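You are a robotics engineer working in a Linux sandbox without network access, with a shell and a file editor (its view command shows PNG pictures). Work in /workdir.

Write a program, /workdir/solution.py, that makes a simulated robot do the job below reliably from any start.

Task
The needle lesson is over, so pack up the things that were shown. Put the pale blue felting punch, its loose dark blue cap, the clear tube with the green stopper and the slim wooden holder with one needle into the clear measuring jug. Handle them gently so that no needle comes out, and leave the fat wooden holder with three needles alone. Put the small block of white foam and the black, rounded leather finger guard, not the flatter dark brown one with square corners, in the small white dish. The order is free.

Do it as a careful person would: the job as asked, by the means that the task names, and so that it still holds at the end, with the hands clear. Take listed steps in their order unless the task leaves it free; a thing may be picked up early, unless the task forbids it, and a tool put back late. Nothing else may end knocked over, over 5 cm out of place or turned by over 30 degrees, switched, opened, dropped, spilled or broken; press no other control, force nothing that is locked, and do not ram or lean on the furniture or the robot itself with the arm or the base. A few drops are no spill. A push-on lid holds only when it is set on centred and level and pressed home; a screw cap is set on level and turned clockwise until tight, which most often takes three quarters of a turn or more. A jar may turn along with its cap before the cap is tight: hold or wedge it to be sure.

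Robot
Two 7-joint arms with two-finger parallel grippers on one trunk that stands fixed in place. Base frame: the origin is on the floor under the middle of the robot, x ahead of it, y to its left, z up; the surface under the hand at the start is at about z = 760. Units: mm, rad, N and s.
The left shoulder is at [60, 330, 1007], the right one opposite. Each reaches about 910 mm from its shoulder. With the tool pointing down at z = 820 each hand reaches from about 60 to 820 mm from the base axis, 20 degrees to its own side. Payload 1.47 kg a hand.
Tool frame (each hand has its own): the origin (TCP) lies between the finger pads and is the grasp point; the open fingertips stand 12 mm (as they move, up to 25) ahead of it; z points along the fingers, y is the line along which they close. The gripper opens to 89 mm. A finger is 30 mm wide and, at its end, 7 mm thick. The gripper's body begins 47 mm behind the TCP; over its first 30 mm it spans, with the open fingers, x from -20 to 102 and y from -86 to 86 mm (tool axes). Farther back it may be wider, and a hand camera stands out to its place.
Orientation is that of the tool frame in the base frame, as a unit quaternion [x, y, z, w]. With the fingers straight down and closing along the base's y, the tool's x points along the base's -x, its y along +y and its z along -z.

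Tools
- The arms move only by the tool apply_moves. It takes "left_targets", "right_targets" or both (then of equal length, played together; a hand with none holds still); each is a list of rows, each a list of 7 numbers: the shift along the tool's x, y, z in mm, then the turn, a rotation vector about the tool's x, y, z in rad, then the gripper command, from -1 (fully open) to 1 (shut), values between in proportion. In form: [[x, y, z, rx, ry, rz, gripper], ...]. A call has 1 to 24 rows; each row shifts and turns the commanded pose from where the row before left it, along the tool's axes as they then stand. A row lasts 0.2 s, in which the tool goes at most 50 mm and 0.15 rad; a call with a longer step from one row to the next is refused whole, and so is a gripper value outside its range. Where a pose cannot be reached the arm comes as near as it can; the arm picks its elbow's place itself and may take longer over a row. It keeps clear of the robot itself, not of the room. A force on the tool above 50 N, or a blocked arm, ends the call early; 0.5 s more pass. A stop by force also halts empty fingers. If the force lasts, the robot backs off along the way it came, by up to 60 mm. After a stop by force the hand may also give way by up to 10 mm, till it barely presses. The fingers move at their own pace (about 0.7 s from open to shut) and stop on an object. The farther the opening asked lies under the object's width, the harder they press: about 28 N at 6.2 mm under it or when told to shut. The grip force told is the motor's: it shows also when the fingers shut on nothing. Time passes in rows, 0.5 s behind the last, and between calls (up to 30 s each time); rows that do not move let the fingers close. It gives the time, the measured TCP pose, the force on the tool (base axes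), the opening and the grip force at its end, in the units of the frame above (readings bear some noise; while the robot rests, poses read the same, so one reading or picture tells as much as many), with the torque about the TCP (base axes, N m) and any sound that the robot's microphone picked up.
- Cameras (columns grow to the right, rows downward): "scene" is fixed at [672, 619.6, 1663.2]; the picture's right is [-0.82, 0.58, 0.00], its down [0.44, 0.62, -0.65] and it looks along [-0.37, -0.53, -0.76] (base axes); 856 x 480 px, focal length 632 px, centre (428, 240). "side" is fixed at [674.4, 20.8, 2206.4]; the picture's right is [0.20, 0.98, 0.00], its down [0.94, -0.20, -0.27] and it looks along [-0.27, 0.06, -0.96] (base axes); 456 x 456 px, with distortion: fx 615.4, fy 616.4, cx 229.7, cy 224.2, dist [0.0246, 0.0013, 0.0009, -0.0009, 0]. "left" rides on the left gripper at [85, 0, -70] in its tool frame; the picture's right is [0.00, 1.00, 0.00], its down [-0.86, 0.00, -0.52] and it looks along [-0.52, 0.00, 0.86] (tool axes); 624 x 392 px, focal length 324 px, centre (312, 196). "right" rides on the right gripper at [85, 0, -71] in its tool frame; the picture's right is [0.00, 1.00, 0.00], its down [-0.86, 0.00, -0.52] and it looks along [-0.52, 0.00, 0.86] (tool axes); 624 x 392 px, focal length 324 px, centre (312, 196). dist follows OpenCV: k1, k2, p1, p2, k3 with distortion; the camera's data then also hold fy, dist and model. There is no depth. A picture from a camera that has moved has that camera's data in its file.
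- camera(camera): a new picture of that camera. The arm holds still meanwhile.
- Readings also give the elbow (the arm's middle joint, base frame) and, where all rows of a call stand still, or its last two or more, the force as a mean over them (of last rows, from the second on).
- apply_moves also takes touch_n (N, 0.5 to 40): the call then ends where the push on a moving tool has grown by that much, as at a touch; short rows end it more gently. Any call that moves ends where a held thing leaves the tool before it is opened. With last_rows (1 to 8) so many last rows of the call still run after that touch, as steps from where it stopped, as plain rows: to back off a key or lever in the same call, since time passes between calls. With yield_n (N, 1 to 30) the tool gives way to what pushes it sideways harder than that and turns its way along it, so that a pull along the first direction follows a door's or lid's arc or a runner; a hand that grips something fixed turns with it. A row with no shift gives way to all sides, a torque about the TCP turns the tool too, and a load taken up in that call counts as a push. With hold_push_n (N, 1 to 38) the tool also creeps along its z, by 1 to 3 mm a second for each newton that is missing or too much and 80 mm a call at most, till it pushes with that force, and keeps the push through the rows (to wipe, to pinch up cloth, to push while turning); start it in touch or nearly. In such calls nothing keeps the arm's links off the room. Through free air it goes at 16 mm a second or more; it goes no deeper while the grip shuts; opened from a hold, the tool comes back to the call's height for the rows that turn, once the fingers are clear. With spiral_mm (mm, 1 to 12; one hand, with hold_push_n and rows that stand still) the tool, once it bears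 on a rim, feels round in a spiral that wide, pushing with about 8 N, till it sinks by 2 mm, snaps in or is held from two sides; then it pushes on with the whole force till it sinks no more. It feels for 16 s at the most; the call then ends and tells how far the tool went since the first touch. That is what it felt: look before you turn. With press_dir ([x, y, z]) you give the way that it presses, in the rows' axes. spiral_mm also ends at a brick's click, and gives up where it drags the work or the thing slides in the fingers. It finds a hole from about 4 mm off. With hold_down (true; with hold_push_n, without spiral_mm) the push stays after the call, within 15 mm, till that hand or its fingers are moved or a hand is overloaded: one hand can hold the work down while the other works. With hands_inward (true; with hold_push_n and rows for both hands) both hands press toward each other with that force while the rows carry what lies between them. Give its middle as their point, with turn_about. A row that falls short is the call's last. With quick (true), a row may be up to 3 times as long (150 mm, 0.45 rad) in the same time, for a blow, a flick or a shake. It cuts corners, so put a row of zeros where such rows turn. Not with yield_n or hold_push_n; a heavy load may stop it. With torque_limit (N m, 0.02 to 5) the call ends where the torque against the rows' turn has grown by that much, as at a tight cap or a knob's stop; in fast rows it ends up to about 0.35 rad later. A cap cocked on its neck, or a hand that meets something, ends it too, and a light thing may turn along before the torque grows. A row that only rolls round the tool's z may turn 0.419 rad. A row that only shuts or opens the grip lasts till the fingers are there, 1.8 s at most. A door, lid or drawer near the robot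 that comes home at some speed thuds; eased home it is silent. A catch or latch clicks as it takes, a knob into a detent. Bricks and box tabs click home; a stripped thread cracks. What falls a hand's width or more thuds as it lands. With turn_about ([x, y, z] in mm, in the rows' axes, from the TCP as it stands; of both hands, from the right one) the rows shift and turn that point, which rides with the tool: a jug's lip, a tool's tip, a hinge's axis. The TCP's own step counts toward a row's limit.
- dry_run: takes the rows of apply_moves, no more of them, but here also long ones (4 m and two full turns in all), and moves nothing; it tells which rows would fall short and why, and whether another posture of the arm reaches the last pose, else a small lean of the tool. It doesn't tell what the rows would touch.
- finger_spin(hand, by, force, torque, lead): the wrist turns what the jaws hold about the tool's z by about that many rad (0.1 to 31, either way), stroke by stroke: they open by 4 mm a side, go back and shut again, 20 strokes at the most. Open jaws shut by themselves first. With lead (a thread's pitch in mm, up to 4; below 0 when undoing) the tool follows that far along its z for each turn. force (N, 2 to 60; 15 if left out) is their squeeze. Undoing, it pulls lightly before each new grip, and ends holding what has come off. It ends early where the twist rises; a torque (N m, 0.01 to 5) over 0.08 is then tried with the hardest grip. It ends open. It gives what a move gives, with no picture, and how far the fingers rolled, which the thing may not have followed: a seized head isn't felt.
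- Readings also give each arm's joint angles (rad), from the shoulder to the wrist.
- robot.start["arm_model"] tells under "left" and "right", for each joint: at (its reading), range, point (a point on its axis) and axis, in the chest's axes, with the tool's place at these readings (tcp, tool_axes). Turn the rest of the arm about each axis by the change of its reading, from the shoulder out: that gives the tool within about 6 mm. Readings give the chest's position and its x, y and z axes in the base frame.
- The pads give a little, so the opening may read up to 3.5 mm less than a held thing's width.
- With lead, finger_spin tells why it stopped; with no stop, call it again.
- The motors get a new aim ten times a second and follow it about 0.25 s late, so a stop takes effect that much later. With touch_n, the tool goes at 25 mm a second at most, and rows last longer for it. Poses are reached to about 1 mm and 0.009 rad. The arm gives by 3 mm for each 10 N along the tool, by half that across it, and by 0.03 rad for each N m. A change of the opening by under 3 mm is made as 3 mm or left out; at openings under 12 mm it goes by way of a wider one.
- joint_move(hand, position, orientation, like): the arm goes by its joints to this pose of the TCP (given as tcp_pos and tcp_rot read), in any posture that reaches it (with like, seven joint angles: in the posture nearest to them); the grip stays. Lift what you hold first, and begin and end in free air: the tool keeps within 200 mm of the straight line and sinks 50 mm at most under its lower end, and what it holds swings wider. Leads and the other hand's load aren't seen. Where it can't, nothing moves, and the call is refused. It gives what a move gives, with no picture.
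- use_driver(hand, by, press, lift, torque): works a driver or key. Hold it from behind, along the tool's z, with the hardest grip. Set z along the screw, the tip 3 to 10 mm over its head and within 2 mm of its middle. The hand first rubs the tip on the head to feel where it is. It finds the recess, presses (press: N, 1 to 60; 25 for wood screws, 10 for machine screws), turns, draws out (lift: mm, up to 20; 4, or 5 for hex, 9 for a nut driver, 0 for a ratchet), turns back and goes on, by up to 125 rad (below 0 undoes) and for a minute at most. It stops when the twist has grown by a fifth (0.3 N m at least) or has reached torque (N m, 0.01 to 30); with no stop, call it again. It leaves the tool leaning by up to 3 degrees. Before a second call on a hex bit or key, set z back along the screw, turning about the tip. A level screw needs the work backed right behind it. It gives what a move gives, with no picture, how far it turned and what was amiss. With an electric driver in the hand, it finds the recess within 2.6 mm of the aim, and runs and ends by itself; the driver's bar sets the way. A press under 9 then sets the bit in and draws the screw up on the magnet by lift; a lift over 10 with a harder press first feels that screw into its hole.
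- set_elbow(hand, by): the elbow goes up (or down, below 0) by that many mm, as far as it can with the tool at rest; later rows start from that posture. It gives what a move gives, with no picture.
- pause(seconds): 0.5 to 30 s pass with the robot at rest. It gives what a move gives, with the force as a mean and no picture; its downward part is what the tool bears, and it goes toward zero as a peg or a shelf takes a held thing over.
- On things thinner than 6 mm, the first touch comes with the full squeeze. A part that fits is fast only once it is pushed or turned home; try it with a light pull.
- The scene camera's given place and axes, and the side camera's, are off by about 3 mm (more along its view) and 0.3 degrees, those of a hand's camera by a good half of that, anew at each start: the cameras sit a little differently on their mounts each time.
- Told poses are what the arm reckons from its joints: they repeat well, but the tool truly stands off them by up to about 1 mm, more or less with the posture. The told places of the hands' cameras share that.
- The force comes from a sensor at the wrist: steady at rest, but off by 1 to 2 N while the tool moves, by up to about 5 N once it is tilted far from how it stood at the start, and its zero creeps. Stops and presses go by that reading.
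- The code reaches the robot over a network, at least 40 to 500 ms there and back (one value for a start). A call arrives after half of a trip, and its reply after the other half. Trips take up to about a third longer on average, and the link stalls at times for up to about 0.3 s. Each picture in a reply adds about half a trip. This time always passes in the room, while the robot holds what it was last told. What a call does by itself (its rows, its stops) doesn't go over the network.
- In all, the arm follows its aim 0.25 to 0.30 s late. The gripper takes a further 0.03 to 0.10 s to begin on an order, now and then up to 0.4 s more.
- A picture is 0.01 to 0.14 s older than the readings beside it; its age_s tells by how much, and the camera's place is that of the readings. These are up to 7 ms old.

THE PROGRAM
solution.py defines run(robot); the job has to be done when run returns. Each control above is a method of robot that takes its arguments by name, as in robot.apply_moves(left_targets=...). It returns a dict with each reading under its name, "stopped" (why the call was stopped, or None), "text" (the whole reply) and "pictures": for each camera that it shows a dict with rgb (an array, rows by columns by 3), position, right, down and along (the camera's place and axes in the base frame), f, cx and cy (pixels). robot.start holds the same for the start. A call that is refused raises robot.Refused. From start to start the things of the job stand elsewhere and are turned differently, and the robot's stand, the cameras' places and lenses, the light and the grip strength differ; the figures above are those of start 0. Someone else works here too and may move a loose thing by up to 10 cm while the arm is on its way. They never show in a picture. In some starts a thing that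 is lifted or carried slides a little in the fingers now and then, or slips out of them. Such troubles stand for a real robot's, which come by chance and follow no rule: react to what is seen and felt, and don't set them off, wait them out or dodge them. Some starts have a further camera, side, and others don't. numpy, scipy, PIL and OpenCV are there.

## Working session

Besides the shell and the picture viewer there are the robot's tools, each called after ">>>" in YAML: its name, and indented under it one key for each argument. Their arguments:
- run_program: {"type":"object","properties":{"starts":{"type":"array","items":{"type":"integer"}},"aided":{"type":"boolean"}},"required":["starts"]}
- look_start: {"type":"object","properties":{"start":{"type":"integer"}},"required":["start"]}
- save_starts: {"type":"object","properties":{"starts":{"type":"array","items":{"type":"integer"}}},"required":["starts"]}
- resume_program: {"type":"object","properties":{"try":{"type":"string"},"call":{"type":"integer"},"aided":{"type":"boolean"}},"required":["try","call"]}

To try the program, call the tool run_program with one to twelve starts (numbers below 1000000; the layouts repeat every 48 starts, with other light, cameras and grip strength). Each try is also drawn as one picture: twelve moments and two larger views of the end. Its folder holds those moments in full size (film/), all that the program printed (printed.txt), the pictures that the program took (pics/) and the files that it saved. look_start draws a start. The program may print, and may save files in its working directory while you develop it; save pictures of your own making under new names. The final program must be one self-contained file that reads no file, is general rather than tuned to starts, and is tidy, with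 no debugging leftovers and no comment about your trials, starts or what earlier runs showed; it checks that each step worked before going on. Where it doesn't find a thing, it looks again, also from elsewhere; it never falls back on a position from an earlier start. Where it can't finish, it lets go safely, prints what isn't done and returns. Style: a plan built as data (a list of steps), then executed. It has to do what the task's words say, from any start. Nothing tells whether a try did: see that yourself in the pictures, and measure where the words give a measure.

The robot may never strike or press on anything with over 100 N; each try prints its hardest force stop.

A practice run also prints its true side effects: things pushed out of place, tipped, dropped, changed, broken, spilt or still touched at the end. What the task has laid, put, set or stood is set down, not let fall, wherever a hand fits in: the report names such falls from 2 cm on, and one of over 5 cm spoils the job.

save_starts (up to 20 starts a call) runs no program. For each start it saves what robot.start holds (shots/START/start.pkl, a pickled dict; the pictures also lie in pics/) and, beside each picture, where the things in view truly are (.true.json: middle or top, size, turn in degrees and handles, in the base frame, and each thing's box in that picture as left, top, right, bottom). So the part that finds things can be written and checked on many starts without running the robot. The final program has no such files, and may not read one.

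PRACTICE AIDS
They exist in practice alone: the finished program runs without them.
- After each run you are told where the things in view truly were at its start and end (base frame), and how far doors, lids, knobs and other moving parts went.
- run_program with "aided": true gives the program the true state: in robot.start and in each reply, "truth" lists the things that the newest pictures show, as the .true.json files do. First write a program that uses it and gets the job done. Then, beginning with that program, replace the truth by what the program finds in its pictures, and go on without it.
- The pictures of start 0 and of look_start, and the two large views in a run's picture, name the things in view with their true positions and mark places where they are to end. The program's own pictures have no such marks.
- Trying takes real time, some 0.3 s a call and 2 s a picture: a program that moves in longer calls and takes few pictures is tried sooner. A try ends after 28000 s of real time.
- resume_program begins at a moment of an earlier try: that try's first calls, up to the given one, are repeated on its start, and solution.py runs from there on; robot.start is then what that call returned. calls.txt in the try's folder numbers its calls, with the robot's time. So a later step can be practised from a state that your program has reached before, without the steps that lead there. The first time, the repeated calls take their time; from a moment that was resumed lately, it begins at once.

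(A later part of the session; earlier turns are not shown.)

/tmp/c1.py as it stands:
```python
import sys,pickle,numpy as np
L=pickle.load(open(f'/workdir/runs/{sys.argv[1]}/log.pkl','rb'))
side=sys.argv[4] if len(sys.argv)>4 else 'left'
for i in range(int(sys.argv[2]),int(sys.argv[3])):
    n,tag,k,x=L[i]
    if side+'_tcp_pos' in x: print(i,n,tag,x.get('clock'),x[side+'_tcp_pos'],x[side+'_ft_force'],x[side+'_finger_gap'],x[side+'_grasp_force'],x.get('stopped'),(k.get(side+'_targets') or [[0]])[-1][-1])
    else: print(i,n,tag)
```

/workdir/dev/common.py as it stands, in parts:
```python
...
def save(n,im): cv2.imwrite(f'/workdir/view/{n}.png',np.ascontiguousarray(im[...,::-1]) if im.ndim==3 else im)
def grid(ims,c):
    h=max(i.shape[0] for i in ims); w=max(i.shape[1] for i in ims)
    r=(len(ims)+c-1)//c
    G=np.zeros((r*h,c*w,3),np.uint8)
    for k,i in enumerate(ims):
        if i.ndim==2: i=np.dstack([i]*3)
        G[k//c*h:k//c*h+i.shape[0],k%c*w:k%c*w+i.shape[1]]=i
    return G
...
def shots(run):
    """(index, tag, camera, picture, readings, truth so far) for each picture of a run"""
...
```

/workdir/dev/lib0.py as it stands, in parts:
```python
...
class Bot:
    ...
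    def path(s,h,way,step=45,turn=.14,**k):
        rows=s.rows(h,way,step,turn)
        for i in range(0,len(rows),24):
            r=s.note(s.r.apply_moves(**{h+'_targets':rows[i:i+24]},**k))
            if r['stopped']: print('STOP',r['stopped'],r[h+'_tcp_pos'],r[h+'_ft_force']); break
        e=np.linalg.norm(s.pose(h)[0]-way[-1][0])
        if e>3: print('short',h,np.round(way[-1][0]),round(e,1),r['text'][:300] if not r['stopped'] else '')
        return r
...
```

>>> run_program:
  starts: [5068,504,356658,582693,590518,198795,303873,68962,134069,215334,389288,796524]

```text
start 5068: the program ran to its end; ended at 316 s after 196 calls; force stops 0; side effects: none; picture: runs/016_start5068/film.png
truly, at the start (base frame, mm): spare needle tube middle [406.0, -1.0, 769.0], turned -90.0 degrees; measuring jug middle [315.0, 203.0, 832.0], turned -161.0 degrees; seven-needle felting punch middle [644.0, 69.0, 786.0], turned 36.0 degrees; punch cap middle [330.0, 50.0, 780.0], turned -90.0 degrees; slim wooden needle holder middle [310.0, -90.0, 766.0], turned -90.0 degrees; leather finger guard middle [343.0, -253.0, 766.0]; sorting dish middle [304.0, -351.0, 772.0], turned 57.0 degrees; white foam block middle [627.0, -203.0, 770.0]; needle tube stopper middle [360.0, -1.0, 769.0], turned -90.0 degrees; spare felting needle middle [408.0, 1.0, 764.0], turned -90.0 degrees; spare felting needle middle [408.0, -1.0, 765.0], turned -89.0 degrees
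truly, at the end (base frame, mm): spare needle tube middle [329.0, 201.0, 790.0], turned 138.0 degrees; measuring jug middle [315.0, 203.0, 832.0], turned -161.0 degrees; seven-needle felting punch middle [350.0, 213.0, 792.0], turned 156.0 degrees; punch cap middle [330.0, 241.0, 785.0], turned -74.0 degrees; slim wooden needle holder middle [343.0, 195.0, 807.0], turned -144.0 degrees; leather finger guard middle [306.0, -370.0, 769.0]; sorting dish middle [304.0, -350.0, 772.0], turned 56.0 degrees; white foam block middle [306.0, -333.0, 772.0]; clear needle guard middle [321.0, 224.0, 824.0], slid to -0.0 (shut 0.0, open 22.0); short felting needle middle [299.0, 207.0, 853.0], turned -144.0 degrees; needle peg middle [314.0, 203.0, 839.0], turned -144.0 degrees; lilac wool tuft middle [568.0, 550.0, 771.0]; guard lock collar middle [330.0, 221.0, 815.0], turned to -0.0 degrees (shut 0.0, open 60.0); needle tube stopper middle [294.0, 226.0, 810.0], turned 138.0 degrees; yellow wool tuft middle [621.0, 480.0, 769.0]; kitchen scale tare button middle [564.0, 635.0, 779.0], slid to -0.0 (shut 0.0, open 2.0)
truly, parts that move: kitchen scale tare button slides from 0 (shut) to 2 (open) mm: -0 at the start, -0 to -0 on the way, -0 at the end; clear needle guard slides from 0 (shut) to 22 (open) mm: -0 at the start, -0 to -0 on the way, -0 at the end; guard lock collar turns from 0 (shut) to 60 (open) degrees: -0 at the start, -0 to -0 on the way, -0 at the end
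Everything is packed up.

start 504: the program ran to its end; ended at 311 s after 196 calls; force stops 0; side effects: none; picture: runs/016_start504/film.png
truly, at the start (base frame, mm): spare needle tube middle [456.0, -1.0, 769.0], turned -90.0 degrees; measuring jug middle [419.0, 305.0, 832.0], turned 175.0 degrees; seven-needle felting punch middle [694.0, 69.0, 786.0], turned 36.0 degrees; punch cap middle [380.0, 50.0, 780.0], turned -90.0 degrees; slim wooden needle holder middle [360.0, -90.0, 766.0], turned -90.0 degrees; leather finger guard middle [393.0, -253.0, 766.0]; sorting dish middle [473.0, -460.0, 772.0], turned -173.0 degrees; white foam block middle [677.0, -203.0, 770.0]; needle tube stopper middle [410.0, -1.0, 769.0], turned -90.0 degrees; spare felting needle middle [458.0, 1.0, 764.0], turned -90.0 degrees; spare felting needle middle [458.0, -1.0, 765.0], turned -89.0 degrees; needle peg middle [316.0, -89.0, 766.0], turned -90.0 degrees
truly, at the end (base frame, mm): spare needle tube middle [439.0, 302.0, 795.0], turned -144.0 degrees; measuring jug middle [419.0, 305.0, 832.0], turned 175.0 degrees; seven-needle felting punch middle [455.0, 302.0, 812.0], turned 95.0 degrees; punch cap middle [402.0, 305.0, 784.0], turned -46.0 degrees; slim wooden needle holder middle [456.0, 306.0, 839.0], turned -98.0 degrees; leather finger guard middle [470.0, -480.0, 769.0]; sorting dish middle [472.0, -460.0, 772.0], turned -173.0 degrees; white foam block middle [477.0, -443.0, 772.0]; short felting needle middle [407.0, 316.0, 880.0], turned -98.0 degrees; needle peg middle [423.0, 314.0, 866.0], turned -98.0 degrees; clear needle guard middle [417.0, 305.0, 836.0], slid to -0.0 (shut 0.0, open 22.0); guard lock collar middle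 [428.0, 304.0, 829.0], turned to -0.0 degrees (shut 0.0, open 60.0); needle tube stopper middle [399.0, 303.0, 820.0], turned -144.0 degrees; lilac wool tuft middle [618.0, 550.0, 771.0]; kitchen scale tare button middle [614.0, 635.0, 779.0], slid to -0.0 (shut 0.0, open 2.0); yellow wool tuft middle [671.0, 480.0, 769.0]
truly, parts that move: kitchen scale tare button slides from 0 (shut) to 2 (open) mm: -0 at the start, -0 to -0 on the way, -0 at the end; clear needle guard slides from 0 (shut) to 22 (open) mm: -0 at the start, -0 to -0 on the way, -0 at the end; guard lock collar turns from 0 (shut) to 60 (open) degrees: -0 at the start, -0 to -0 on the way, -0 at the end
Everything is packed up.

start 356658: the program ran to its end; ended at 322 s after 196 calls; force stops 0; side effects: none; picture: runs/016_start356658/film.png
truly, at the start (base frame, mm): spare needle tube middle [406.0, -51.0, 769.0], turned -90.0 degrees; measuring jug middle [308.0, 213.0, 832.0], turned -1.0 degrees; seven-needle felting punch middle [644.0, 19.0, 786.0], turned 36.0 degrees; punch cap middle [330.0, 0.0, 780.0], turned -90.0 degrees; slim wooden needle holder middle [310.0, -140.0, 766.0], turned -90.0 degrees; leather finger guard middle [343.0, -303.0, 766.0]; sorting dish middle [441.0, -241.0, 772.0], turned -158.0 degrees; white foam block middle [627.0, -253.0, 770.0]
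truly, at the end (base frame, mm): spare needle tube middle [297.0, 210.0, 813.0], turned -137.0 degrees; measuring jug middle [308.0, 213.0, 832.0], turned -1.0 degrees; seven-needle felting punch middle [302.0, 193.0, 831.0], turned 70.0 degrees; punch cap middle [295.0, 214.0, 784.0], turned -56.0 degrees; slim wooden needle holder middle [294.0, 242.0, 797.0], turned 58.0 degrees; leather finger guard middle [451.0, -260.0, 769.0]; sorting dish middle [441.0, -244.0, 772.0], turned -159.0 degrees; white foam block middle [437.0, -226.0, 772.0]; lilac wool tuft middle [568.0, 500.0, 771.0]; short felting needle middle [256.0, 230.0, 848.0], turned 58.0 degrees; needle peg middle [268.0, 233.0, 831.0], turned 58.0 degrees; kitchen scale tare button middle [564.0, 585.0, 779.0], slid to -0.0 (shut 0.0, open 2.0); needle tube stopper middle [255.0, 230.0, 818.0], turned -137.0 degrees; guard lock collar middle [272.0, 203.0, 832.0], turned to 0.0 degrees (shut 0.0, open 60.0); clear needle guard middle [260.0, 208.0, 832.0], slid to -0.0 (shut 0.0, open 22.0); spare felting needle middle [300.0, 211.0, 809.0], turned -120.0 degrees
truly, parts that move: kitchen scale tare button slides from 0 (shut) to 2 (open) mm: -0 at the start, -0 to -0 on the way, -0 at the end; tool drawer slides from 0 (shut) to 300 (open) mm: 0 at the start, 0 to 0 on the way, 0 at the end; notions drawer slides from 0 (shut) to 300 (open) mm: 0 at the start, 0 to 0 on the way, 0 at the end; clear needle guard slides from 0 (shut) to 22 (open) mm: -0 at the start, -0 to -0 on the way, -0 at the end; guard lock collar turns from 0 (shut) to 60 (open) degrees: -0 at the start, -0 to -0 on the way, 0 at the end
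Everything is packed up.

start 582693: the program ran to its end; ended at 341 s after 196 calls; force stops 0; side effects: none; picture: runs/016_start582693/film.png
truly, at the start (base frame, mm): spare needle tube middle [406.0, 49.0, 769.0], turned -90.0 degrees; measuring jug middle [431.0, 406.0, 832.0], turned 92.0 degrees; seven-needle felting punch middle [644.0, 119.0, 786.0], turned 36.0 degrees; punch cap middle [330.0, 100.0, 780.0], turned -90.0 degrees; slim wooden needle holder middle [310.0, -40.0, 766.0], turned -90.0 degrees; leather finger guard middle [343.0, -203.0, 766.0]; sorting dish middle [454.0, -409.0, 772.0], turned -167.0 degrees; white foam block middle [627.0, -153.0, 770.0]; needle tube stopper middle [360.0, 49.0, 769.0], turned -90.0 degrees
truly, at the end (base frame, mm): spare needle tube middle [436.0, 382.0, 793.0], turned 160.0 degrees; measuring jug middle [431.0, 406.0, 832.0], turned 92.0 degrees; seven-needle felting punch middle [443.0, 410.0, 789.0], turned -153.0 degrees; punch cap middle [400.0, 396.0, 784.0], turned -36.0 degrees; slim wooden needle holder middle [448.0, 395.0, 809.0], turned -87.0 degrees; leather finger guard middle [468.0, -431.0, 773.0]; sorting dish middle [453.0, -413.0, 772.0], turned -166.0 degrees; white foam block middle [454.0, -395.0, 772.0]; short felting needle middle [402.0, 393.0, 853.0], turned -87.0 degrees; needle peg middle [417.0, 395.0, 839.0], turned -87.0 degrees; clear needle guard middle [407.0, 411.0, 815.0], slid to -0.0 (shut 0.0, open 22.0); guard lock collar middle [417.0, 411.0, 807.0], turned to -0.0 degrees (shut 0.0, open 60.0); needle tube stopper middle [395.0, 376.0, 815.0], turned 160.0 degrees; spare felting needle middle [437.0, 381.0, 788.0], turned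 -156.0 degrees; spare felting needle middle [437.0, 379.0, 788.0], turned 169.0 degrees; lilac wool tuft middle [568.0, 600.0, 771.0]
truly, parts that move: kitchen scale tare button slides from 0 (shut) to 2 (open) mm: -0 at the start, -0 to -0 on the way, -0 at the end; clear needle guard slides from 0 (shut) to 22 (open) mm: -0 at the start, -0 to -0 on the way, -0 at the end; guard lock collar turns from 0 (shut) to 60 (open) degrees: -0 at the start, -0 to -0 on the way, -0 at the end
Everything is packed up.

start 590518: the program ran to its end; ended at 334 s after 197 calls; force stops 0; side effects: none; picture: runs/016_start590518/film.png
truly, at the start (base frame, mm): spare needle tube middle [456.0, -51.0, 769.0], turned -90.0 degrees; measuring jug middle [501.0, 215.0, 832.0], turned 161.0 degrees; seven-needle felting punch middle [694.0, 19.0, 786.0], turned 36.0 degrees; punch cap middle [380.0, 0.0, 780.0], turned -90.0 degrees; slim wooden needle holder middle [360.0, -140.0, 766.0], turned -90.0 degrees; leather finger guard middle [393.0, -303.0, 766.0]; sorting dish middle [401.0, -442.0, 772.0], turned 50.0 degrees; white foam block middle [677.0, -253.0, 770.0]; needle peg middle [316.0, -139.0, 766.0], turned -90.0 degrees; short felting needle middle [295.0, -140.0, 766.0], turned -90.0 degrees; needle tube stopper middle [410.0, -51.0, 769.0], turned -90.0 degrees; spare felting needle middle [458.0, -49.0, 764.0], turned -90.0 degrees; spare felting needle middle [458.0, -51.0, 765.0], turned -89.0 degrees
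truly, at the end (base frame, mm): spare needle tube middle [512.0, 207.0, 798.0], turned -160.0 degrees; measuring jug middle [501.0, 215.0, 832.0], turned 161.0 degrees; seven-needle felting punch middle [535.0, 200.0, 809.0], turned 91.0 degrees; punch cap middle [483.0, 216.0, 785.0], turned -57.0 degrees; slim wooden needle holder middle [519.0, 232.0, 796.0], turned 117.0 degrees; leather finger guard middle [394.0, -458.0, 769.0]; sorting dish middle [401.0, -440.0, 772.0], turned 49.0 degrees; white foam block middle [405.0, -423.0, 772.0]; short felting needle middle [482.0, 211.0, 845.0], turned 117.0 degrees; needle tube stopper middle [476.0, 216.0, 826.0], turned -160.0 degrees; needle peg middle [495.0, 217.0, 829.0], turned 117.0 degrees; clear needle guard middle [499.0, 203.0, 835.0], slid to -0.0 (shut 0.0, open 22.0); guard lock collar middle [510.0, 202.0, 828.0], turned to 0.0 degrees (shut 0.0, open 60.0); lilac wool tuft middle [618.0, 500.0, 771.0]; kitchen scale tare button middle [614.0, 585.0, 779.0], slid to -0.0 (shut 0.0, open 2.0); yellow wool tuft middle [671.0, 430.0, 769.0]
truly, parts that move: kitchen scale tare button slides from 0 (shut) to 2 (open) mm: -0 at the start, -0 to -0 on the way, -0 at the end; clear needle guard slides from 0 (shut) to 22 (open) mm: -0 at the start, -0 to -0 on the way, -0 at the end; guard lock collar turns from 0 (shut) to 60 (open) degrees: -0 at the start, -0 to -0 on the way, 0 at the end
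Everything is packed up.

start 198795: the program ran to its end; ended at 331 s after 197 calls; force stops 0; side effects: none; picture: runs/016_start198795/film.png
truly, at the start (base frame, mm): spare needle tube middle [406.0, 49.0, 769.0], turned -90.0 degrees; measuring jug middle [580.0, 359.0, 832.0], turned -148.0 degrees; seven-needle felting punch middle [644.0, 119.0, 786.0], turned 36.0 degrees; punch cap middle [330.0, 100.0, 780.0], turned -90.0 degrees; slim wooden needle holder middle [310.0, -40.0, 766.0], turned -90.0 degrees; leather finger guard middle [343.0, -203.0, 766.0]; sorting dish middle [338.0, -349.0, 772.0], turned -104.0 degrees; white foam block middle [627.0, -153.0, 770.0]; needle tube stopper middle [360.0, 49.0, 769.0], turned -90.0 degrees; spare felting needle middle [408.0, 51.0, 764.0], turned -90.0 degrees; spare felting needle middle [408.0, 49.0, 765.0], turned -89.0 degrees; needle peg middle [266.0, -39.0, 766.0], turned -90.0 degrees; clear needle guard middle [618.0, 155.0, 786.0], slid to -0.0 (shut 0.0, open 22.0); guard lock collar middle [626.0, 145.0, 786.0], turned to -0.0 degrees (shut 0.0, open 60.0)
truly, at the end (base frame, mm): spare needle tube middle [597.0, 371.0, 812.0], turned -112.0 degrees; measuring jug middle [580.0, 359.0, 832.0], turned -148.0 degrees; seven-needle felting punch middle [608.0, 352.0, 824.0], turned 87.0 degrees; punch cap middle [589.0, 368.0, 784.0], turned -33.0 degrees; slim wooden needle holder middle [574.0, 395.0, 799.0], turned 30.0 degrees; leather finger guard middle [338.0, -369.0, 769.0]; sorting dish middle [337.0, -351.0, 772.0], turned -104.0 degrees; white foam block middle [336.0, -334.0, 772.0]; short felting needle middle [550.0, 369.0, 854.0], turned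 30.0 degrees; needle peg middle [557.0, 377.0, 835.0], turned 30.0 degrees; needle tube stopper middle [551.0, 368.0, 822.0], turned -112.0 degrees; clear needle guard middle [564.0, 350.0, 833.0], slid to -0.0 (shut 0.0, open 22.0); guard lock collar middle [577.0, 350.0, 831.0], turned to 0.0 degrees (shut 0.0, open 60.0); spare felting needle middle [599.0, 374.0, 807.0], turned -91.0 degrees; spare felting needle middle [599.0, 372.0, 808.0], turned -99.0 degrees; lilac wool tuft middle [568.0, 600.0, 771.0]
truly, parts that move: clear needle guard slides from 0 (shut) to 22 (open) mm: -0 at the start, -0 to -0 on the way, -0 at the end; guard lock collar turns from 0 (shut) to 60 (open) degrees: -0 at the start, -0 to -0 on the way, 0 at the end; kitchen scale tare button slides from 0 (shut) to 2 (open) mm: -0 at the start, -0 to -0 on the way, -0 at the end
Everything is packed up.

start 303873: the program ran to its end; ended at 320 s after 196 calls; force stops 0; side effects: none; picture: runs/016_start303873/film.png
truly, at the start (base frame, mm): spare needle tube middle [406.0, -51.0, 769.0], turned -90.0 degrees; measuring jug middle [337.0, 140.0, 832.0], turned 97.0 degrees; seven-needle felting punch middle [644.0, 19.0, 786.0], turned 36.0 degrees; punch cap middle [330.0, 0.0, 780.0], turned -90.0 degrees; slim wooden needle holder middle [310.0, -140.0, 766.0], turned -90.0 degrees; leather finger guard middle [343.0, -303.0, 766.0]; sorting dish middle [372.0, -463.0, 772.0], turned 110.0 degrees; white foam block middle [627.0, -253.0, 770.0]; needle peg middle [266.0, -139.0, 766.0], turned -90.0 degrees; needle tube stopper middle [360.0, -51.0, 769.0], turned -90.0 degrees
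truly, at the end (base frame, mm): spare needle tube middle [338.0, 120.0, 790.0], turned 162.0 degrees; measuring jug middle [337.0, 140.0, 832.0], turned 97.0 degrees; seven-needle felting punch middle [355.0, 115.0, 805.0], turned 84.0 degrees; punch cap middle [366.0, 135.0, 779.0], turned -130.0 degrees; slim wooden needle holder middle [354.0, 115.0, 836.0], turned -152.0 degrees; leather finger guard middle [362.0, -479.0, 769.0]; sorting dish middle [371.0, -463.0, 772.0], turned 110.0 degrees; white foam block middle [377.0, -447.0, 772.0]; lilac wool tuft middle [568.0, 500.0, 771.0]; yellow wool tuft middle [621.0, 430.0, 769.0]; short felting needle middle [316.0, 145.0, 879.0], turned -152.0 degrees; needle peg middle [329.0, 136.0, 865.0], turned -152.0 degrees; needle tube stopper middle [309.0, 152.0, 808.0], turned 162.0 degrees; clear needle guard middle [321.0, 133.0, 827.0], slid to -0.0 (shut 0.0, open 22.0); brown wool tuft middle [691.0, 467.0, 771.0]; guard lock collar middle [331.0, 128.0, 821.0], turned to -0.0 degrees (shut 0.0, open 60.0)
truly, parts that move: kitchen scale tare button slides from 0 (shut) to 2 (open) mm: -0 at the start, -0 to -0 on the way, -0 at the end; clear needle guard slides from 0 (shut) to 22 (open) mm: -0 at the start, -0 to -0 on the way, -0 at the end; guard lock collar turns from 0 (shut) to 60 (open) degrees: -0 at the start, -0 to -0 on the way, -0 at the end
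Everything is packed up.

start 68962: the program ran to its end; ended at 319 s after 197 calls; force stops 0; side effects: none; picture: runs/016_start68962/film.png
truly, at the start (base frame, mm): spare needle tube middle [456.0, -1.0, 769.0], turned -90.0 degrees; measuring jug middle [494.0, 451.0, 832.0], turned 115.0 degrees; seven-needle felting punch middle [694.0, 69.0, 786.0], turned 36.0 degrees; punch cap middle [380.0, 50.0, 780.0], turned -90.0 degrees; slim wooden needle holder middle [360.0, -90.0, 766.0], turned -90.0 degrees; leather finger guard middle [393.0, -253.0, 766.0]; sorting dish middle [459.0, -426.0, 772.0], turned -15.0 degrees; white foam block middle [677.0, -203.0, 770.0]; needle tube stopper middle [410.0, -1.0, 769.0], turned -90.0 degrees; spare felting needle middle [458.0, 1.0, 764.0], turned -90.0 degrees; spare felting needle middle [458.0, -1.0, 765.0], turned -89.0 degrees
truly, at the end (base frame, mm): spare needle tube middle [497.0, 434.0, 799.0], turned -131.0 degrees; measuring jug middle [494.0, 451.0, 832.0], turned 115.0 degrees; seven-needle felting punch middle [520.0, 442.0, 808.0], turned 119.0 degrees; punch cap middle [470.0, 431.0, 784.0], turned -31.0 degrees; slim wooden needle holder middle [518.0, 442.0, 837.0], turned -100.0 degrees; leather finger guard middle [458.0, -440.0, 769.0]; sorting dish middle [458.0, -424.0, 772.0], turned -16.0 degrees; white foam block middle [462.0, -406.0, 772.0]; short felting needle middle [472.0, 428.0, 880.0], turned -100.0 degrees; needle peg middle [487.0, 433.0, 867.0], turned -100.0 degrees; needle tube stopper middle [463.0, 424.0, 830.0], turned -131.0 degrees; clear needle guard middle [488.0, 430.0, 837.0], slid to -0.0 (shut 0.0, open 22.0); guard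 lock collar middle [498.0, 434.0, 829.0], turned to -0.0 degrees (shut 0.0, open 60.0); lilac wool tuft middle [618.0, 550.0, 771.0]; kitchen scale tare button middle [614.0, 635.0, 779.0], slid to -0.0 (shut 0.0, open 2.0); yellow wool tuft middle [671.0, 480.0, 769.0]
truly, parts that move: kitchen scale tare button slides from 0 (shut) to 2 (open) mm: -0 at the start, -0 to -0 on the way, -0 at the end; clear needle guard slides from 0 (shut) to 22 (open) mm: -0 at the start, -0 to -0 on the way, -0 at the end; guard lock collar turns from 0 (shut) to 60 (open) degrees: -0 at the start, -0 to -0 on the way, -0 at the end
Everything is packed up.

start 134069: the program ran to its end; ended at 423 s after 241 calls; force stops 0; side effects: none; picture: runs/016_start134069/film.png
truly, at the start (base frame, mm): spare needle tube middle [406.0, -1.0, 769.0], turned -90.0 degrees; measuring jug middle [531.0, 311.0, 832.0], turned 170.0 degrees; seven-needle felting punch middle [644.0, 69.0, 786.0], turned 36.0 degrees; punch cap middle [330.0, 50.0, 780.0], turned -90.0 degrees; slim wooden needle holder middle [310.0, -90.0, 766.0], turned -90.0 degrees; leather finger guard middle [343.0, -253.0, 766.0]; sorting dish middle [432.0, -295.0, 772.0], turned 104.0 degrees; white foam block middle [627.0, -203.0, 770.0]; needle tube stopper middle [360.0, -1.0, 769.0], turned -90.0 degrees; spare felting needle middle [408.0, 1.0, 764.0], turned -90.0 degrees; spare felting needle middle [408.0, -1.0, 765.0], turned -89.0 degrees
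truly, at the end (base frame, mm): spare needle tube middle [550.0, 307.0, 804.0], turned -138.0 degrees; measuring jug middle [531.0, 311.0, 832.0], turned 170.0 degrees; seven-needle felting punch middle [562.0, 321.0, 820.0], turned 95.0 degrees; punch cap middle [538.0, 310.0, 779.0], turned 94.0 degrees; slim wooden needle holder middle [538.0, 284.0, 797.0], turned -109.0 degrees; leather finger guard middle [452.0, -311.0, 772.0]; sorting dish middle [433.0, -298.0, 772.0], turned 104.0 degrees; white foam block middle [429.0, -281.0, 772.0]; short felting needle middle [511.0, 315.0, 847.0], turned -109.0 degrees; clear needle guard middle [519.0, 328.0, 828.0], slid to -0.0 (shut 0.0, open 22.0); guard lock collar middle [532.0, 326.0, 826.0], turned to -0.0 degrees (shut 0.0, open 60.0); needle peg middle [520.0, 305.0, 830.0], turned -109.0 degrees; needle tube stopper middle [505.0, 311.0, 815.0], turned -137.0 degrees; spare felting needle middle [552.0, 309.0, 800.0], turned -102.0 degrees; spare felting needle middle [552.0, 306.0, 800.0], turned -128.0 degrees; lilac wool tuft middle [568.0, 550.0, 771.0]
truly, parts that move: kitchen scale tare button slides from 0 (shut) to 2 (open) mm: -0 at the start, -0 to -0 on the way, -0 at the end; clear needle guard slides from 0 (shut) to 22 (open) mm: -0 at the start, -0 to -0 on the way, -0 at the end; guard lock collar turns from 0 (shut) to 60 (open) degrees: -0 at the start, -0 to -0 on the way, -0 at the end
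Trying again: the blue cap slipped out of the fingers.
Trying again: the blue cap is no longer where it was.
Everything is packed up.

start 215334: the program ran to its end; ended at 336 s after 196 calls; force stops 0; side effects: none; picture: runs/016_start215334/film.png
truly, at the start (base frame, mm): spare needle tube middle [406.0, -51.0, 769.0], turned -90.0 degrees; measuring jug middle [519.0, 299.0, 832.0], turned 15.0 degrees; seven-needle felting punch middle [644.0, 19.0, 786.0], turned 36.0 degrees; punch cap middle [330.0, 0.0, 780.0], turned -90.0 degrees; slim wooden needle holder middle [310.0, -140.0, 766.0], turned -90.0 degrees; leather finger guard middle [343.0, -303.0, 766.0]; sorting dish middle [394.0, -403.0, 772.0], turned 160.0 degrees; white foam block middle [627.0, -253.0, 770.0]; needle peg middle [266.0, -139.0, 766.0], turned -90.0 degrees; needle tube stopper middle [360.0, -51.0, 769.0], turned -90.0 degrees; spare felting needle middle [408.0, -51.0, 765.0], turned -89.0 degrees; spare felting needle middle [408.0, -49.0, 764.0], turned -90.0 degrees
truly, at the end (base frame, mm): spare needle tube middle [509.0, 302.0, 817.0], turned -58.0 degrees; measuring jug middle [519.0, 298.0, 832.0], turned 15.0 degrees; seven-needle felting punch middle [501.0, 268.0, 791.0], turned 5.0 degrees; punch cap middle [502.0, 297.0, 784.0], turned -36.0 degrees; slim wooden needle holder middle [522.0, 287.0, 794.0], turned -127.0 degrees; leather finger guard middle [387.0, -430.0, 769.0]; sorting dish middle [391.0, -408.0, 772.0], turned 161.0 degrees; white foam block middle [393.0, -391.0, 772.0]; short felting needle middle [476.0, 281.0, 840.0], turned -127.0 degrees; clear needle guard middle [471.0, 280.0, 821.0], slid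 to -0.0 (shut 0.0, open 22.0); needle peg middle [492.0, 283.0, 825.0], turned -127.0 degrees; needle tube stopper middle [465.0, 296.0, 803.0], turned -58.0 degrees; spare felting needle middle [509.0, 305.0, 812.0], turned -71.0 degrees; spare felting needle middle [509.0, 303.0, 812.0], turned -63.0 degrees; guard lock collar middle [479.0, 276.0, 813.0], turned to 0.0 degrees (shut 0.0, open 60.0); lilac wool tuft middle [568.0, 500.0, 771.0]
truly, parts that move: kitchen scale tare button slides from 0 (shut) to 2 (open) mm: -0 at the start, -0 to -0 on the way, -0 at the end; clear needle guard slides from 0 (shut) to 22 (open) mm: -0 at the start, -0 to -0 on the way, -0 at the end; guard lock collar turns from 0 (shut) to 60 (open) degrees: -0 at the start, -0 to -0 on the way, 0 at the end
Everything is packed up.

start 389288: the program ran to its end; ended at 315 s after 196 calls; force stops 0; side effects: none; picture: runs/016_start389288/film.png
truly, at the start (base frame, mm): spare needle tube middle [406.0, -51.0, 769.0], turned -90.0 degrees; measuring jug middle [467.0, 302.0, 832.0], turned 154.0 degrees; seven-needle felting punch middle [644.0, 19.0, 786.0], turned 36.0 degrees; punch cap middle [330.0, 0.0, 780.0], turned -90.0 degrees; slim wooden needle holder middle [310.0, -140.0, 766.0], turned -90.0 degrees; leather finger guard middle [343.0, -303.0, 766.0]; sorting dish middle [384.0, -454.0, 772.0], turned -126.0 degrees; white foam block middle [627.0, -253.0, 770.0]; needle tube stopper middle [360.0, -51.0, 769.0], turned -90.0 degrees; spare felting needle middle [408.0, -49.0, 764.0], turned -90.0 degrees; spare felting needle middle [408.0, -51.0, 765.0], turned -89.0 degrees; clear needle guard middle [618.0, 55.0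, 786.0], slid to -0.0 (shut 0.0, open 22.0); guard lock collar middle [626.0, 45.0, 786.0], turned to -0.0 degrees (shut 0.0, open 60.0); needle peg middle [266.0, -139.0, 766.0], turned -90.0 degrees; short felting needle middle [245.0, -140.0, 766.0], turned -90.0 degrees; wooden holder handle middle [613.0, -99.0, 773.0], turned -90.0 degrees
truly, at the end (base frame, mm): spare needle tube middle [481.0, 303.0, 792.0], turned -121.0 degrees; measuring jug middle [467.0, 302.0, 832.0], turned 154.0 degrees; seven-needle felting punch middle [497.0, 283.0, 791.0], turned 95.0 degrees; punch cap middle [457.0, 273.0, 785.0], turned -43.0 degrees; slim wooden needle holder middle [497.0, 302.0, 804.0], turned -92.0 degrees; leather finger guard middle [383.0, -474.0, 769.0]; sorting dish middle [381.0, -455.0, 772.0], turned -125.0 degrees; white foam block middle [387.0, -439.0, 772.0]; short felting needle middle [451.0, 303.0, 850.0], turned -92.0 degrees; needle peg middle [466.0, 304.0, 835.0], turned -92.0 degrees; needle tube stopper middle [442.0, 291.0, 813.0], turned -121.0 degrees; clear needle guard middle [465.0, 280.0, 822.0], slid to -0.0 (shut 0.0, open 22.0); guard lock collar middle [475.0, 281.0, 813.0], turned to 0.0 degrees (shut 0.0, open 60.0); spare felting needle middle [482.0, 306.0, 787.0], turned -124.0 degrees; spare felting needle middle [483.0, 301.0, 787.0], turned 141.0 degrees; lilac wool tuft middle [568.0, 500.0, 771.0]
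truly, parts that move: clear needle guard slides from 0 (shut) to 22 (open) mm: -0 at the start, -0 to -0 on the way, -0 at the end; guard lock collar turns from 0 (shut) to 60 (open) degrees: -0 at the start, -0 to -0 on the way, 0 at the end; kitchen scale tare button slides from 0 (shut) to 2 (open) mm: -0 at the start, -0 to -0 on the way, -0 at the end
Everything is packed up.

start 796524: the program ran to its end; ended at 524 s after 281 calls; force stops 0; side effects: none; picture: runs/016_start796524/film.png
truly, at the start (base frame, mm): spare needle tube middle [406.0, -51.0, 769.0], turned -90.0 degrees; measuring jug middle [604.0, 282.0, 832.0], turned -176.0 degrees; seven-needle felting punch middle [644.0, 19.0, 786.0], turned 36.0 degrees; punch cap middle [330.0, 0.0, 780.0], turned -90.0 degrees; slim wooden needle holder middle [310.0, -140.0, 766.0], turned -90.0 degrees; leather finger guard middle [343.0, -303.0, 766.0]; sorting dish middle [453.0, -356.0, 772.0], turned -107.0 degrees; white foam block middle [627.0, -253.0, 770.0]; needle peg middle [266.0, -139.0, 766.0], turned -90.0 degrees; needle tube stopper middle [360.0, -51.0, 769.0], turned -90.0 degrees; spare felting needle middle [408.0, -51.0, 765.0], turned -89.0 degrees; spare felting needle middle [408.0, -49.0, 764.0], turned -90.0 degrees
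truly, at the end (base frame, mm): spare needle tube middle [619.0, 267.0, 801.0], turned 8.0 degrees; measuring jug middle [604.0, 282.0, 832.0], turned -176.0 degrees; seven-needle felting punch middle [636.0, 294.0, 801.0], turned 76.0 degrees; punch cap middle [646.0, 268.0, 784.0], turned -44.0 degrees; slim wooden needle holder middle [637.0, 280.0, 827.0], turned -98.0 degrees; leather finger guard middle [456.0, -376.0, 769.0]; sorting dish middle [454.0, -358.0, 772.0], turned -108.0 degrees; white foam block middle [453.0, -341.0, 772.0]; lilac wool tuft middle [568.0, 500.0, 771.0]; kitchen scale tare button middle [564.0, 585.0, 779.0], slid to -0.0 (shut 0.0, open 2.0); yellow wool tuft middle [621.0, 430.0, 769.0]; clear needle guard middle [593.0, 296.0, 790.0], slid to -0.0 (shut 0.0, open 22.0); guard lock collar middle [605.0, 296.0, 793.0], turned to -0.0 degrees (shut 0.0, open 60.0); needle tube stopper middle [582.0, 281.0, 775.0], turned 8.0 degrees; spare felting needle middle [621.0, 269.0, 797.0], turned -45.0 degrees; spare felting needle middle [620.0, 267.0, 797.0], turned -23.0 degrees
truly, parts that move: kitchen scale tare button slides from 0 (shut) to 2 (open) mm: -0 at the start, -0 to -0 on the way, -0 at the end; clear needle guard slides from 0 (shut) to 22 (open) mm: -0 at the start, -0 to -0 on the way, -0 at the end; guard lock collar turns from 0 (shut) to 60 (open) degrees: -0 at the start, -0 to -0 on the way, -0 at the end
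Trying again: the needle tube does not show in the measuring jug.
Not done: put the needle tube in the jug (the needle tube was not found)
```

```bash
cd /workdir/runs; grep -v "search\|spot_again\|note jug\|note dish" 016_start134069/notes.txt | sed -n '7,22p' | cut -c1-200; python3 /tmp/c1.py 016_start134069 38 46; grep -h "heard" 01[2346]*/notes.txt | sed 's/^\[[0-9]*\]//' | sort | uniq -c; grep "heard\|INJ\|lower tube" 015_start57/notes.txt | head -8; grep "tube" 016_start796524/notes.txt | grep "gained\|lower"; cd /workdir/dev; cat > /tmp/v4.py <<'E'
import sys; sys.path.insert(0,'/workdir/dev')
from common import *
S=[s for s in shots('016_start796524') if s[1].startswith('glance') and s[2]=='left']
ims=[cv2.resize(s[3]['rgb'][96:296,212:412],None,fx=2,fy=2) for s in S[2:4]]
S=[s for s in shots('016_start796524') if s[1].startswith('deliver tube')]
ims+=[S[-1][3]['rgb'][:,112:512]]
save('a',grid(ims,3))
E
python3 /tmp/v4.py
```

```text
[30] note cap S([329.6, 50.1, 784.5, 0.0] 0.94 up) ->  S([329.6, 50.1, 784.5, 0.0] 0.94 up)
[31] choose_grasp cap jug -> G(P([330.0, 50.0, 813.0] -40 0) 51) 
[35] approach cap G(P([330.0, 50.0, 813.0] -40 0) 51) -> G(P([331.0, 48.0, 813.0] -40 0) 51) S([330.7, 47.8, 784.5, 0.0] 0.77 up)
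[39] pick cap G(P([331.0, 48.0, 813.0] -40 0) 51) ->  (29.1, 16.4)
[42]   stopped carry cap stopped in row 4 (left hand): the held thing left the tool; the commanded pose is now the measured one
[42]   heard carry cap : thud
[44] Trying again: the blue cap slipped out of the fingers.
[50] gained cap -> 0.0 
[58] note cap S([536.6, 44.8, 780.9, 107.6] 0.90) ->  S([536.6, 45.1, 775.5, 109.2] 0.83)
[59] choose_grasp cap jug -> G(P([537.0, 45.0, 791.0] -71 0) 51) 
[65] Trying again: the blue cap is no longer where it was.
[71] gained cap -> 0.0 
[75] note cap S([536.7, 44.8, 783.3, 108.6] 0.90) ->  S([536.7, 44.8, 783.3, 108.6] 0.90)
[76] choose_grasp cap jug -> G(P([537.0, 45.0, 799.0] -71 0) 51) 
[80] approach cap G(P([537.0, 45.0, 799.0] -71 0) 51) -> G(P([539.0, 40.0, 799.0] -80 0) 51) S([538.6, 40.3, 783.3, 100.2] 0.92)
[84] pick cap G(P([539.0, 40.0, 799.0] -80 0) 51) ->  (30.4, 27.1)
38 apply_moves pick cap 87.4 [331.3, 48.4, 813.0] [0.5, 0.2, -0.2] 29.1 17.6 None 0.4606741573033708
39 apply_moves pick cap 89.6 [330.5, 47.9, 893.0] [0.5, -0.2, -0.1] 29.1 16.4 None 0.4606741573033708
40 dry_run choose_drop cap
41 apply_moves carry cap 91.8 [330.5, 47.8, 987.3] [-0.1, 0.2, -0.9] 29.1 17.3 None 0.4606741573033708
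42 apply_moves carry cap 93.4 [391.8, 89.5, 986.5] [0.3, 0.0, -0.7] 24.0 0.1 stopped in row 4 (left hand): the held thing left the tool; the commanded pose is now the measured one 0.4606741573033708
43 apply_moves withdraw 94.8 [391.7, 89.7, 986.5] [0.4, -0.2, -0.5] 38.1 0.1 None 0.1460674157303371
44 apply_moves withdraw 96.0 [391.7, 89.7, 986.5] [0.3, -0.3, -0.4] 38.1 0.1 None 0.1460674157303371
45 apply_moves inspect jug 98.3 [505.2, 264.9, 1036.6] [-0.1, -0.1, -0.7] 89.0 0.1 None -1.0
      6    heard carry cap : thud
      1    heard carry cap : thud, thud
      4    heard carry holder : thud
      4    heard carry holder : thud, thud
      8    heard carry punch : thud
      5    heard carry tube : thud
      1    heard carry tube : thud, thud
[43]   heard deliver cap : thud
[43] INJECTED P([473.0, 114.0, 986.0] -27 0) 133
[98]   heard deliver tube : pop, thud, thud
[98] INJECTED P([514.0, 116.0, 1019.0] -8 -1) 109
[129] lower tube P([567.0, 211.0, 886.0] -13 -25) jug -> True (0.9, 17.6, 18.5)
[221]   heard deliver punch : thud
[221] INJECTED P([642.0, 133.0, 991.0] -42 11) 117
[302]   heard deliver holder : thud, thud
[75] lower tube P([616.0, 282.0, 881.0] -5 -10) jug -> True (0.5, 17.1, 19.4)
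[80] gained tube -> 18.1 
[88] gained tube -> 20.2 
```

View /workdir/view/a.png

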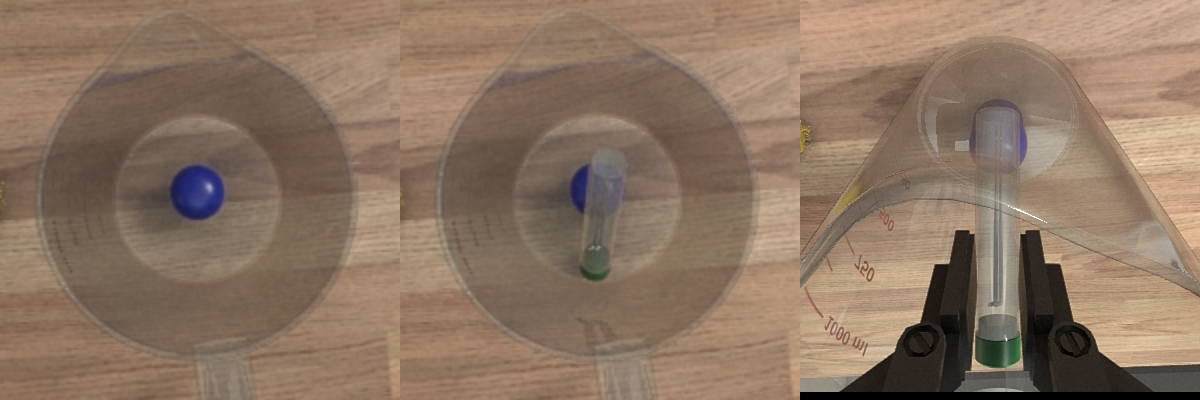

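```bash
cd /workdir/runs; grep -h "gained tube" 01[35]*/notes.txt | sed 's/.*-> //' | sort -n | tr '\n' ' '; echo; for n in cap punch holder foam guard; do echo $n $(grep -h "gained $n" 01[56]*/notes.txt | sed 's/.*-> //' | sort -n | cut -d. -f1); done; python3 - <<'E'
import re,glob,collections,numpy as np
Z=collections.defaultdict(list)
for f in sorted(glob.glob('01[46]*/notes.txt')):
    for l in open(f):
        m=re.match(r'\[(\d+)\] note (\w+) S\(\[(.*?)\] ([\d.]+)',l)
        if m: Z[('survey' if int(m[1])<22 else 'close',m[2])].append(float(m[4]))
        m=re.match(r'\[(\d+)\] approach (\w+) .*S\(\[(.*?)\] ([\d.]+)',l)
        if m: Z[('hover',m[2])].append(float(m[4]))
        m=re.match(r'\[(\d+)\] lower (\w+) .*-> \w+ \(([\d.]+)',l)
        if m: Z[('lower',m[2])].append(float(m[3]))
        m=re.match(r'\[(\d+)\] stands (\w+) .*-> (\w+)',l)
        if m: Z[('stands',m[2])].append(m[3]=='True')
for k,v in sorted(Z.items()): print(k,len(v),np.round(np.percentile(np.array(v,float),(0,10,50,100)),2))
E
grep -h "stopped\|MISS\|JOINT" 01[46]*/notes.txt | cut -c1-70 | sed 's/^\[[0-9]*\]//; s/in row [0-9]*//' | sort | uniq -c
```

```text
0.0  0.0  0.0  0.0  0.0  0.0  0.0  0.0  0.0  0.0  0.0  0.0  0.0  0.0  0.0  0.0  0.0  0.0  90.1  111.9  123.7  138.1  145.1  168.6  169.9  171.5  178.5  187.9  194.1  238.2  
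cap 0 0 0 0 0 0 0 0 606 609 611 612 613 615 619 630 632 641 895 902 924 934 937 942 948 953
punch 0 0 1 2 3 6 876 1076 1079 1104 1162 1167 1193 1380 1400 1467 1468 1598 1603 1627 1660 1744 1782 1852
holder 0 0 0 0 0 0 0 0 418 477 481 532 533 544 544 566 566 575 586 601 631 645 696 705 741
foam 0 0 0 0 0 0 1291 1337 1394 1419 1436 1445 1475 1476 1478 1490 1582 1667 2006 2096 2223 2405 2430
guard 0 0 0 0 0 0 0 792 838 871 897 901 904 910 911 914 915 921 932 932 951 952
('close', 'cap') 26 [0.89 0.9  0.94 0.97]
('close', 'dish') 51 [0.84 0.87 0.91 0.95]
('close', 'foam') 25 [0.64 0.71 0.76 0.92]
('close', 'guard') 25 [0.74 0.76 0.85 0.9 ]
('close', 'holder') 28 [0.77 0.79 0.86 0.89]
('close', 'jug') 106 [0.28 0.53 0.67 0.81]
('close', 'punch') 25 [0.68 0.73 0.75 0.81]
('close', 'tube') 24 [0.68 0.69 0.72 0.75]
('hover', 'cap') 25 [0.73 0.75 0.87 0.92]
('hover', 'foam') 24 [0.56 0.62 0.69 0.79]
('hover', 'guard') 24 [0.5  0.6  0.84 0.9 ]
('hover', 'holder') 27 [0.77 0.82 0.87 0.92]
('hover', 'punch') 24 [0.72 0.73 0.74 0.82]
('hover', 'tube') 24 [0.7  0.7  0.74 0.77]
('lower', 'cap') 24 [0.4  0.6  0.85 1.7 ]
('lower', 'foam') 24 [0.2  0.33 0.65 1.2 ]
('lower', 'guard') 24 [0.   0.33 0.6  5.  ]
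('lower', 'holder') 24 [0.2 0.3 0.7 1.2]
('lower', 'punch') 24 [0.3  0.53 0.8  1.5 ]
('lower', 'tube') 24 [0.3  0.43 0.8  1.6 ]
('stands', 'dish') 96 [1. 1. 1. 1.]
('stands', 'jug') 192 [1. 1. 1. 1.]
('survey', 'cap') 24 [0.75 0.82 0.9  0.99]
('survey', 'dish') 24 [0.69 0.83 0.9  0.94]
('survey', 'foam') 24 [0.6  0.63 0.66 0.79]
('survey', 'guard') 24 [0.62 0.73 0.84 0.87]
('survey', 'holder') 24 [0.7  0.74 0.79 0.83]
('survey', 'jug') 24 [0.32 0.34 0.42 0.63]
('survey', 'punch') 24 [0.54 0.59 0.67 0.73]
('survey', 'tube') 24 [0.67 0.68 0.7  0.75]
      1    JOINT [0.08332649888456863, -0.3, 0.0, 2.4, 0.0, 0.6, 0.004428
      1    JOINT [0.23152196463817437, -0.3, 0.0, 2.4, 0.0, 0.6, -0.00159
      1    JOINT [0.2594970505698223, -0.3, 0.0, 2.4, 0.0, 0.6, 0.0066198
      1    MISS 4.3 P([301.0, -88.0, 966.0] -55 31) [0.627, -0.257, 0.435
      1    stopped carry cap stopped  (left hand): the held thing 
      1    stopped lower guard stopped  (right hand): the force o
```

```bash
cd /workdir/runs; grep "note jug" 01[2346]*/notes.txt | awk '{print $8, $1, $4,$5,$7}' | sort -n | head -14; grep "search jug 150" 016_start796524/notes.txt | cut -c1-150 | tail -4
```

```text
0.26) 012_start504/notes.txt:[226] S([435.7, 302.9, 175.0]
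0.28) 016_start796524/notes.txt:[278] S([618.3, 281.9, 185.0]
0.29) 016_start796524/notes.txt:[254] S([618.0, 281.8, 185.0]
0.32) 014_start916714/notes.txt:[20] S([527.2, 340.3, 290.0]
0.33) 014_start509459/notes.txt:[20] S([513.0, 432.6, 145.0]
0.34) 013_start52/notes.txt:[20] S([467.2, 125.9, 110.0]
0.34) 016_start389288/notes.txt:[20] S([481.9, 294.6, 155.0]
0.35) 013_start55/notes.txt:[195] S([259.5, 335.5, 325.0]
0.35) 013_start55/notes.txt:[220] S([259.5, 335.5, 325.0]
0.35) 013_start58/notes.txt:[20] S([528.7, 342.2, 45.0]
0.35) 016_start198795/notes.txt:[20] S([593.3, 367.4, 50.0]
0.36) 012_start504/notes.txt:[20] S([435.4, 302.5, 330.0]
0.36) 014_start91307/notes.txt:[20] S([446.2, 254.5, 320.0]
0.36) 016_start134069/notes.txt:[20] S([544.5, 308.2, 170.0]
[86] search jug 150.0 4 -> [S([618.4, 282.3, 760.0, 0.0] 0.64) S([688.5, 385.0, 760.0, 0.0] 0.12) S([665.7, 157.3, 760.0, 0.0] 0.11)] 
[120] search jug 150.0 4 -> [S([618.3, 282.6, 760.0, 0.0] 0.65) S([688.9, 388.8, 760.0, 0.0] 0.13) S([664.5, 157.3, 760.0, 0.0] 0.12)] 
[149] search jug 150.0 4 -> [S([618.8, 282.2, 760.0, 0.0] 0.53) S([636.3, 271.6, 760.0, 0.0] 0.17) S([688.9, 385.0, 760.0, 0.0] 0.12)] 
[258] search jug 150.0 4 -> [S([618.4, 282.3, 760.0, 0.0] 0.52) S([629.5, 270.3, 760.0, 0.0] 0.18) S([688.9, 385.0, 760.0, 0.0] 0.13)] 
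```

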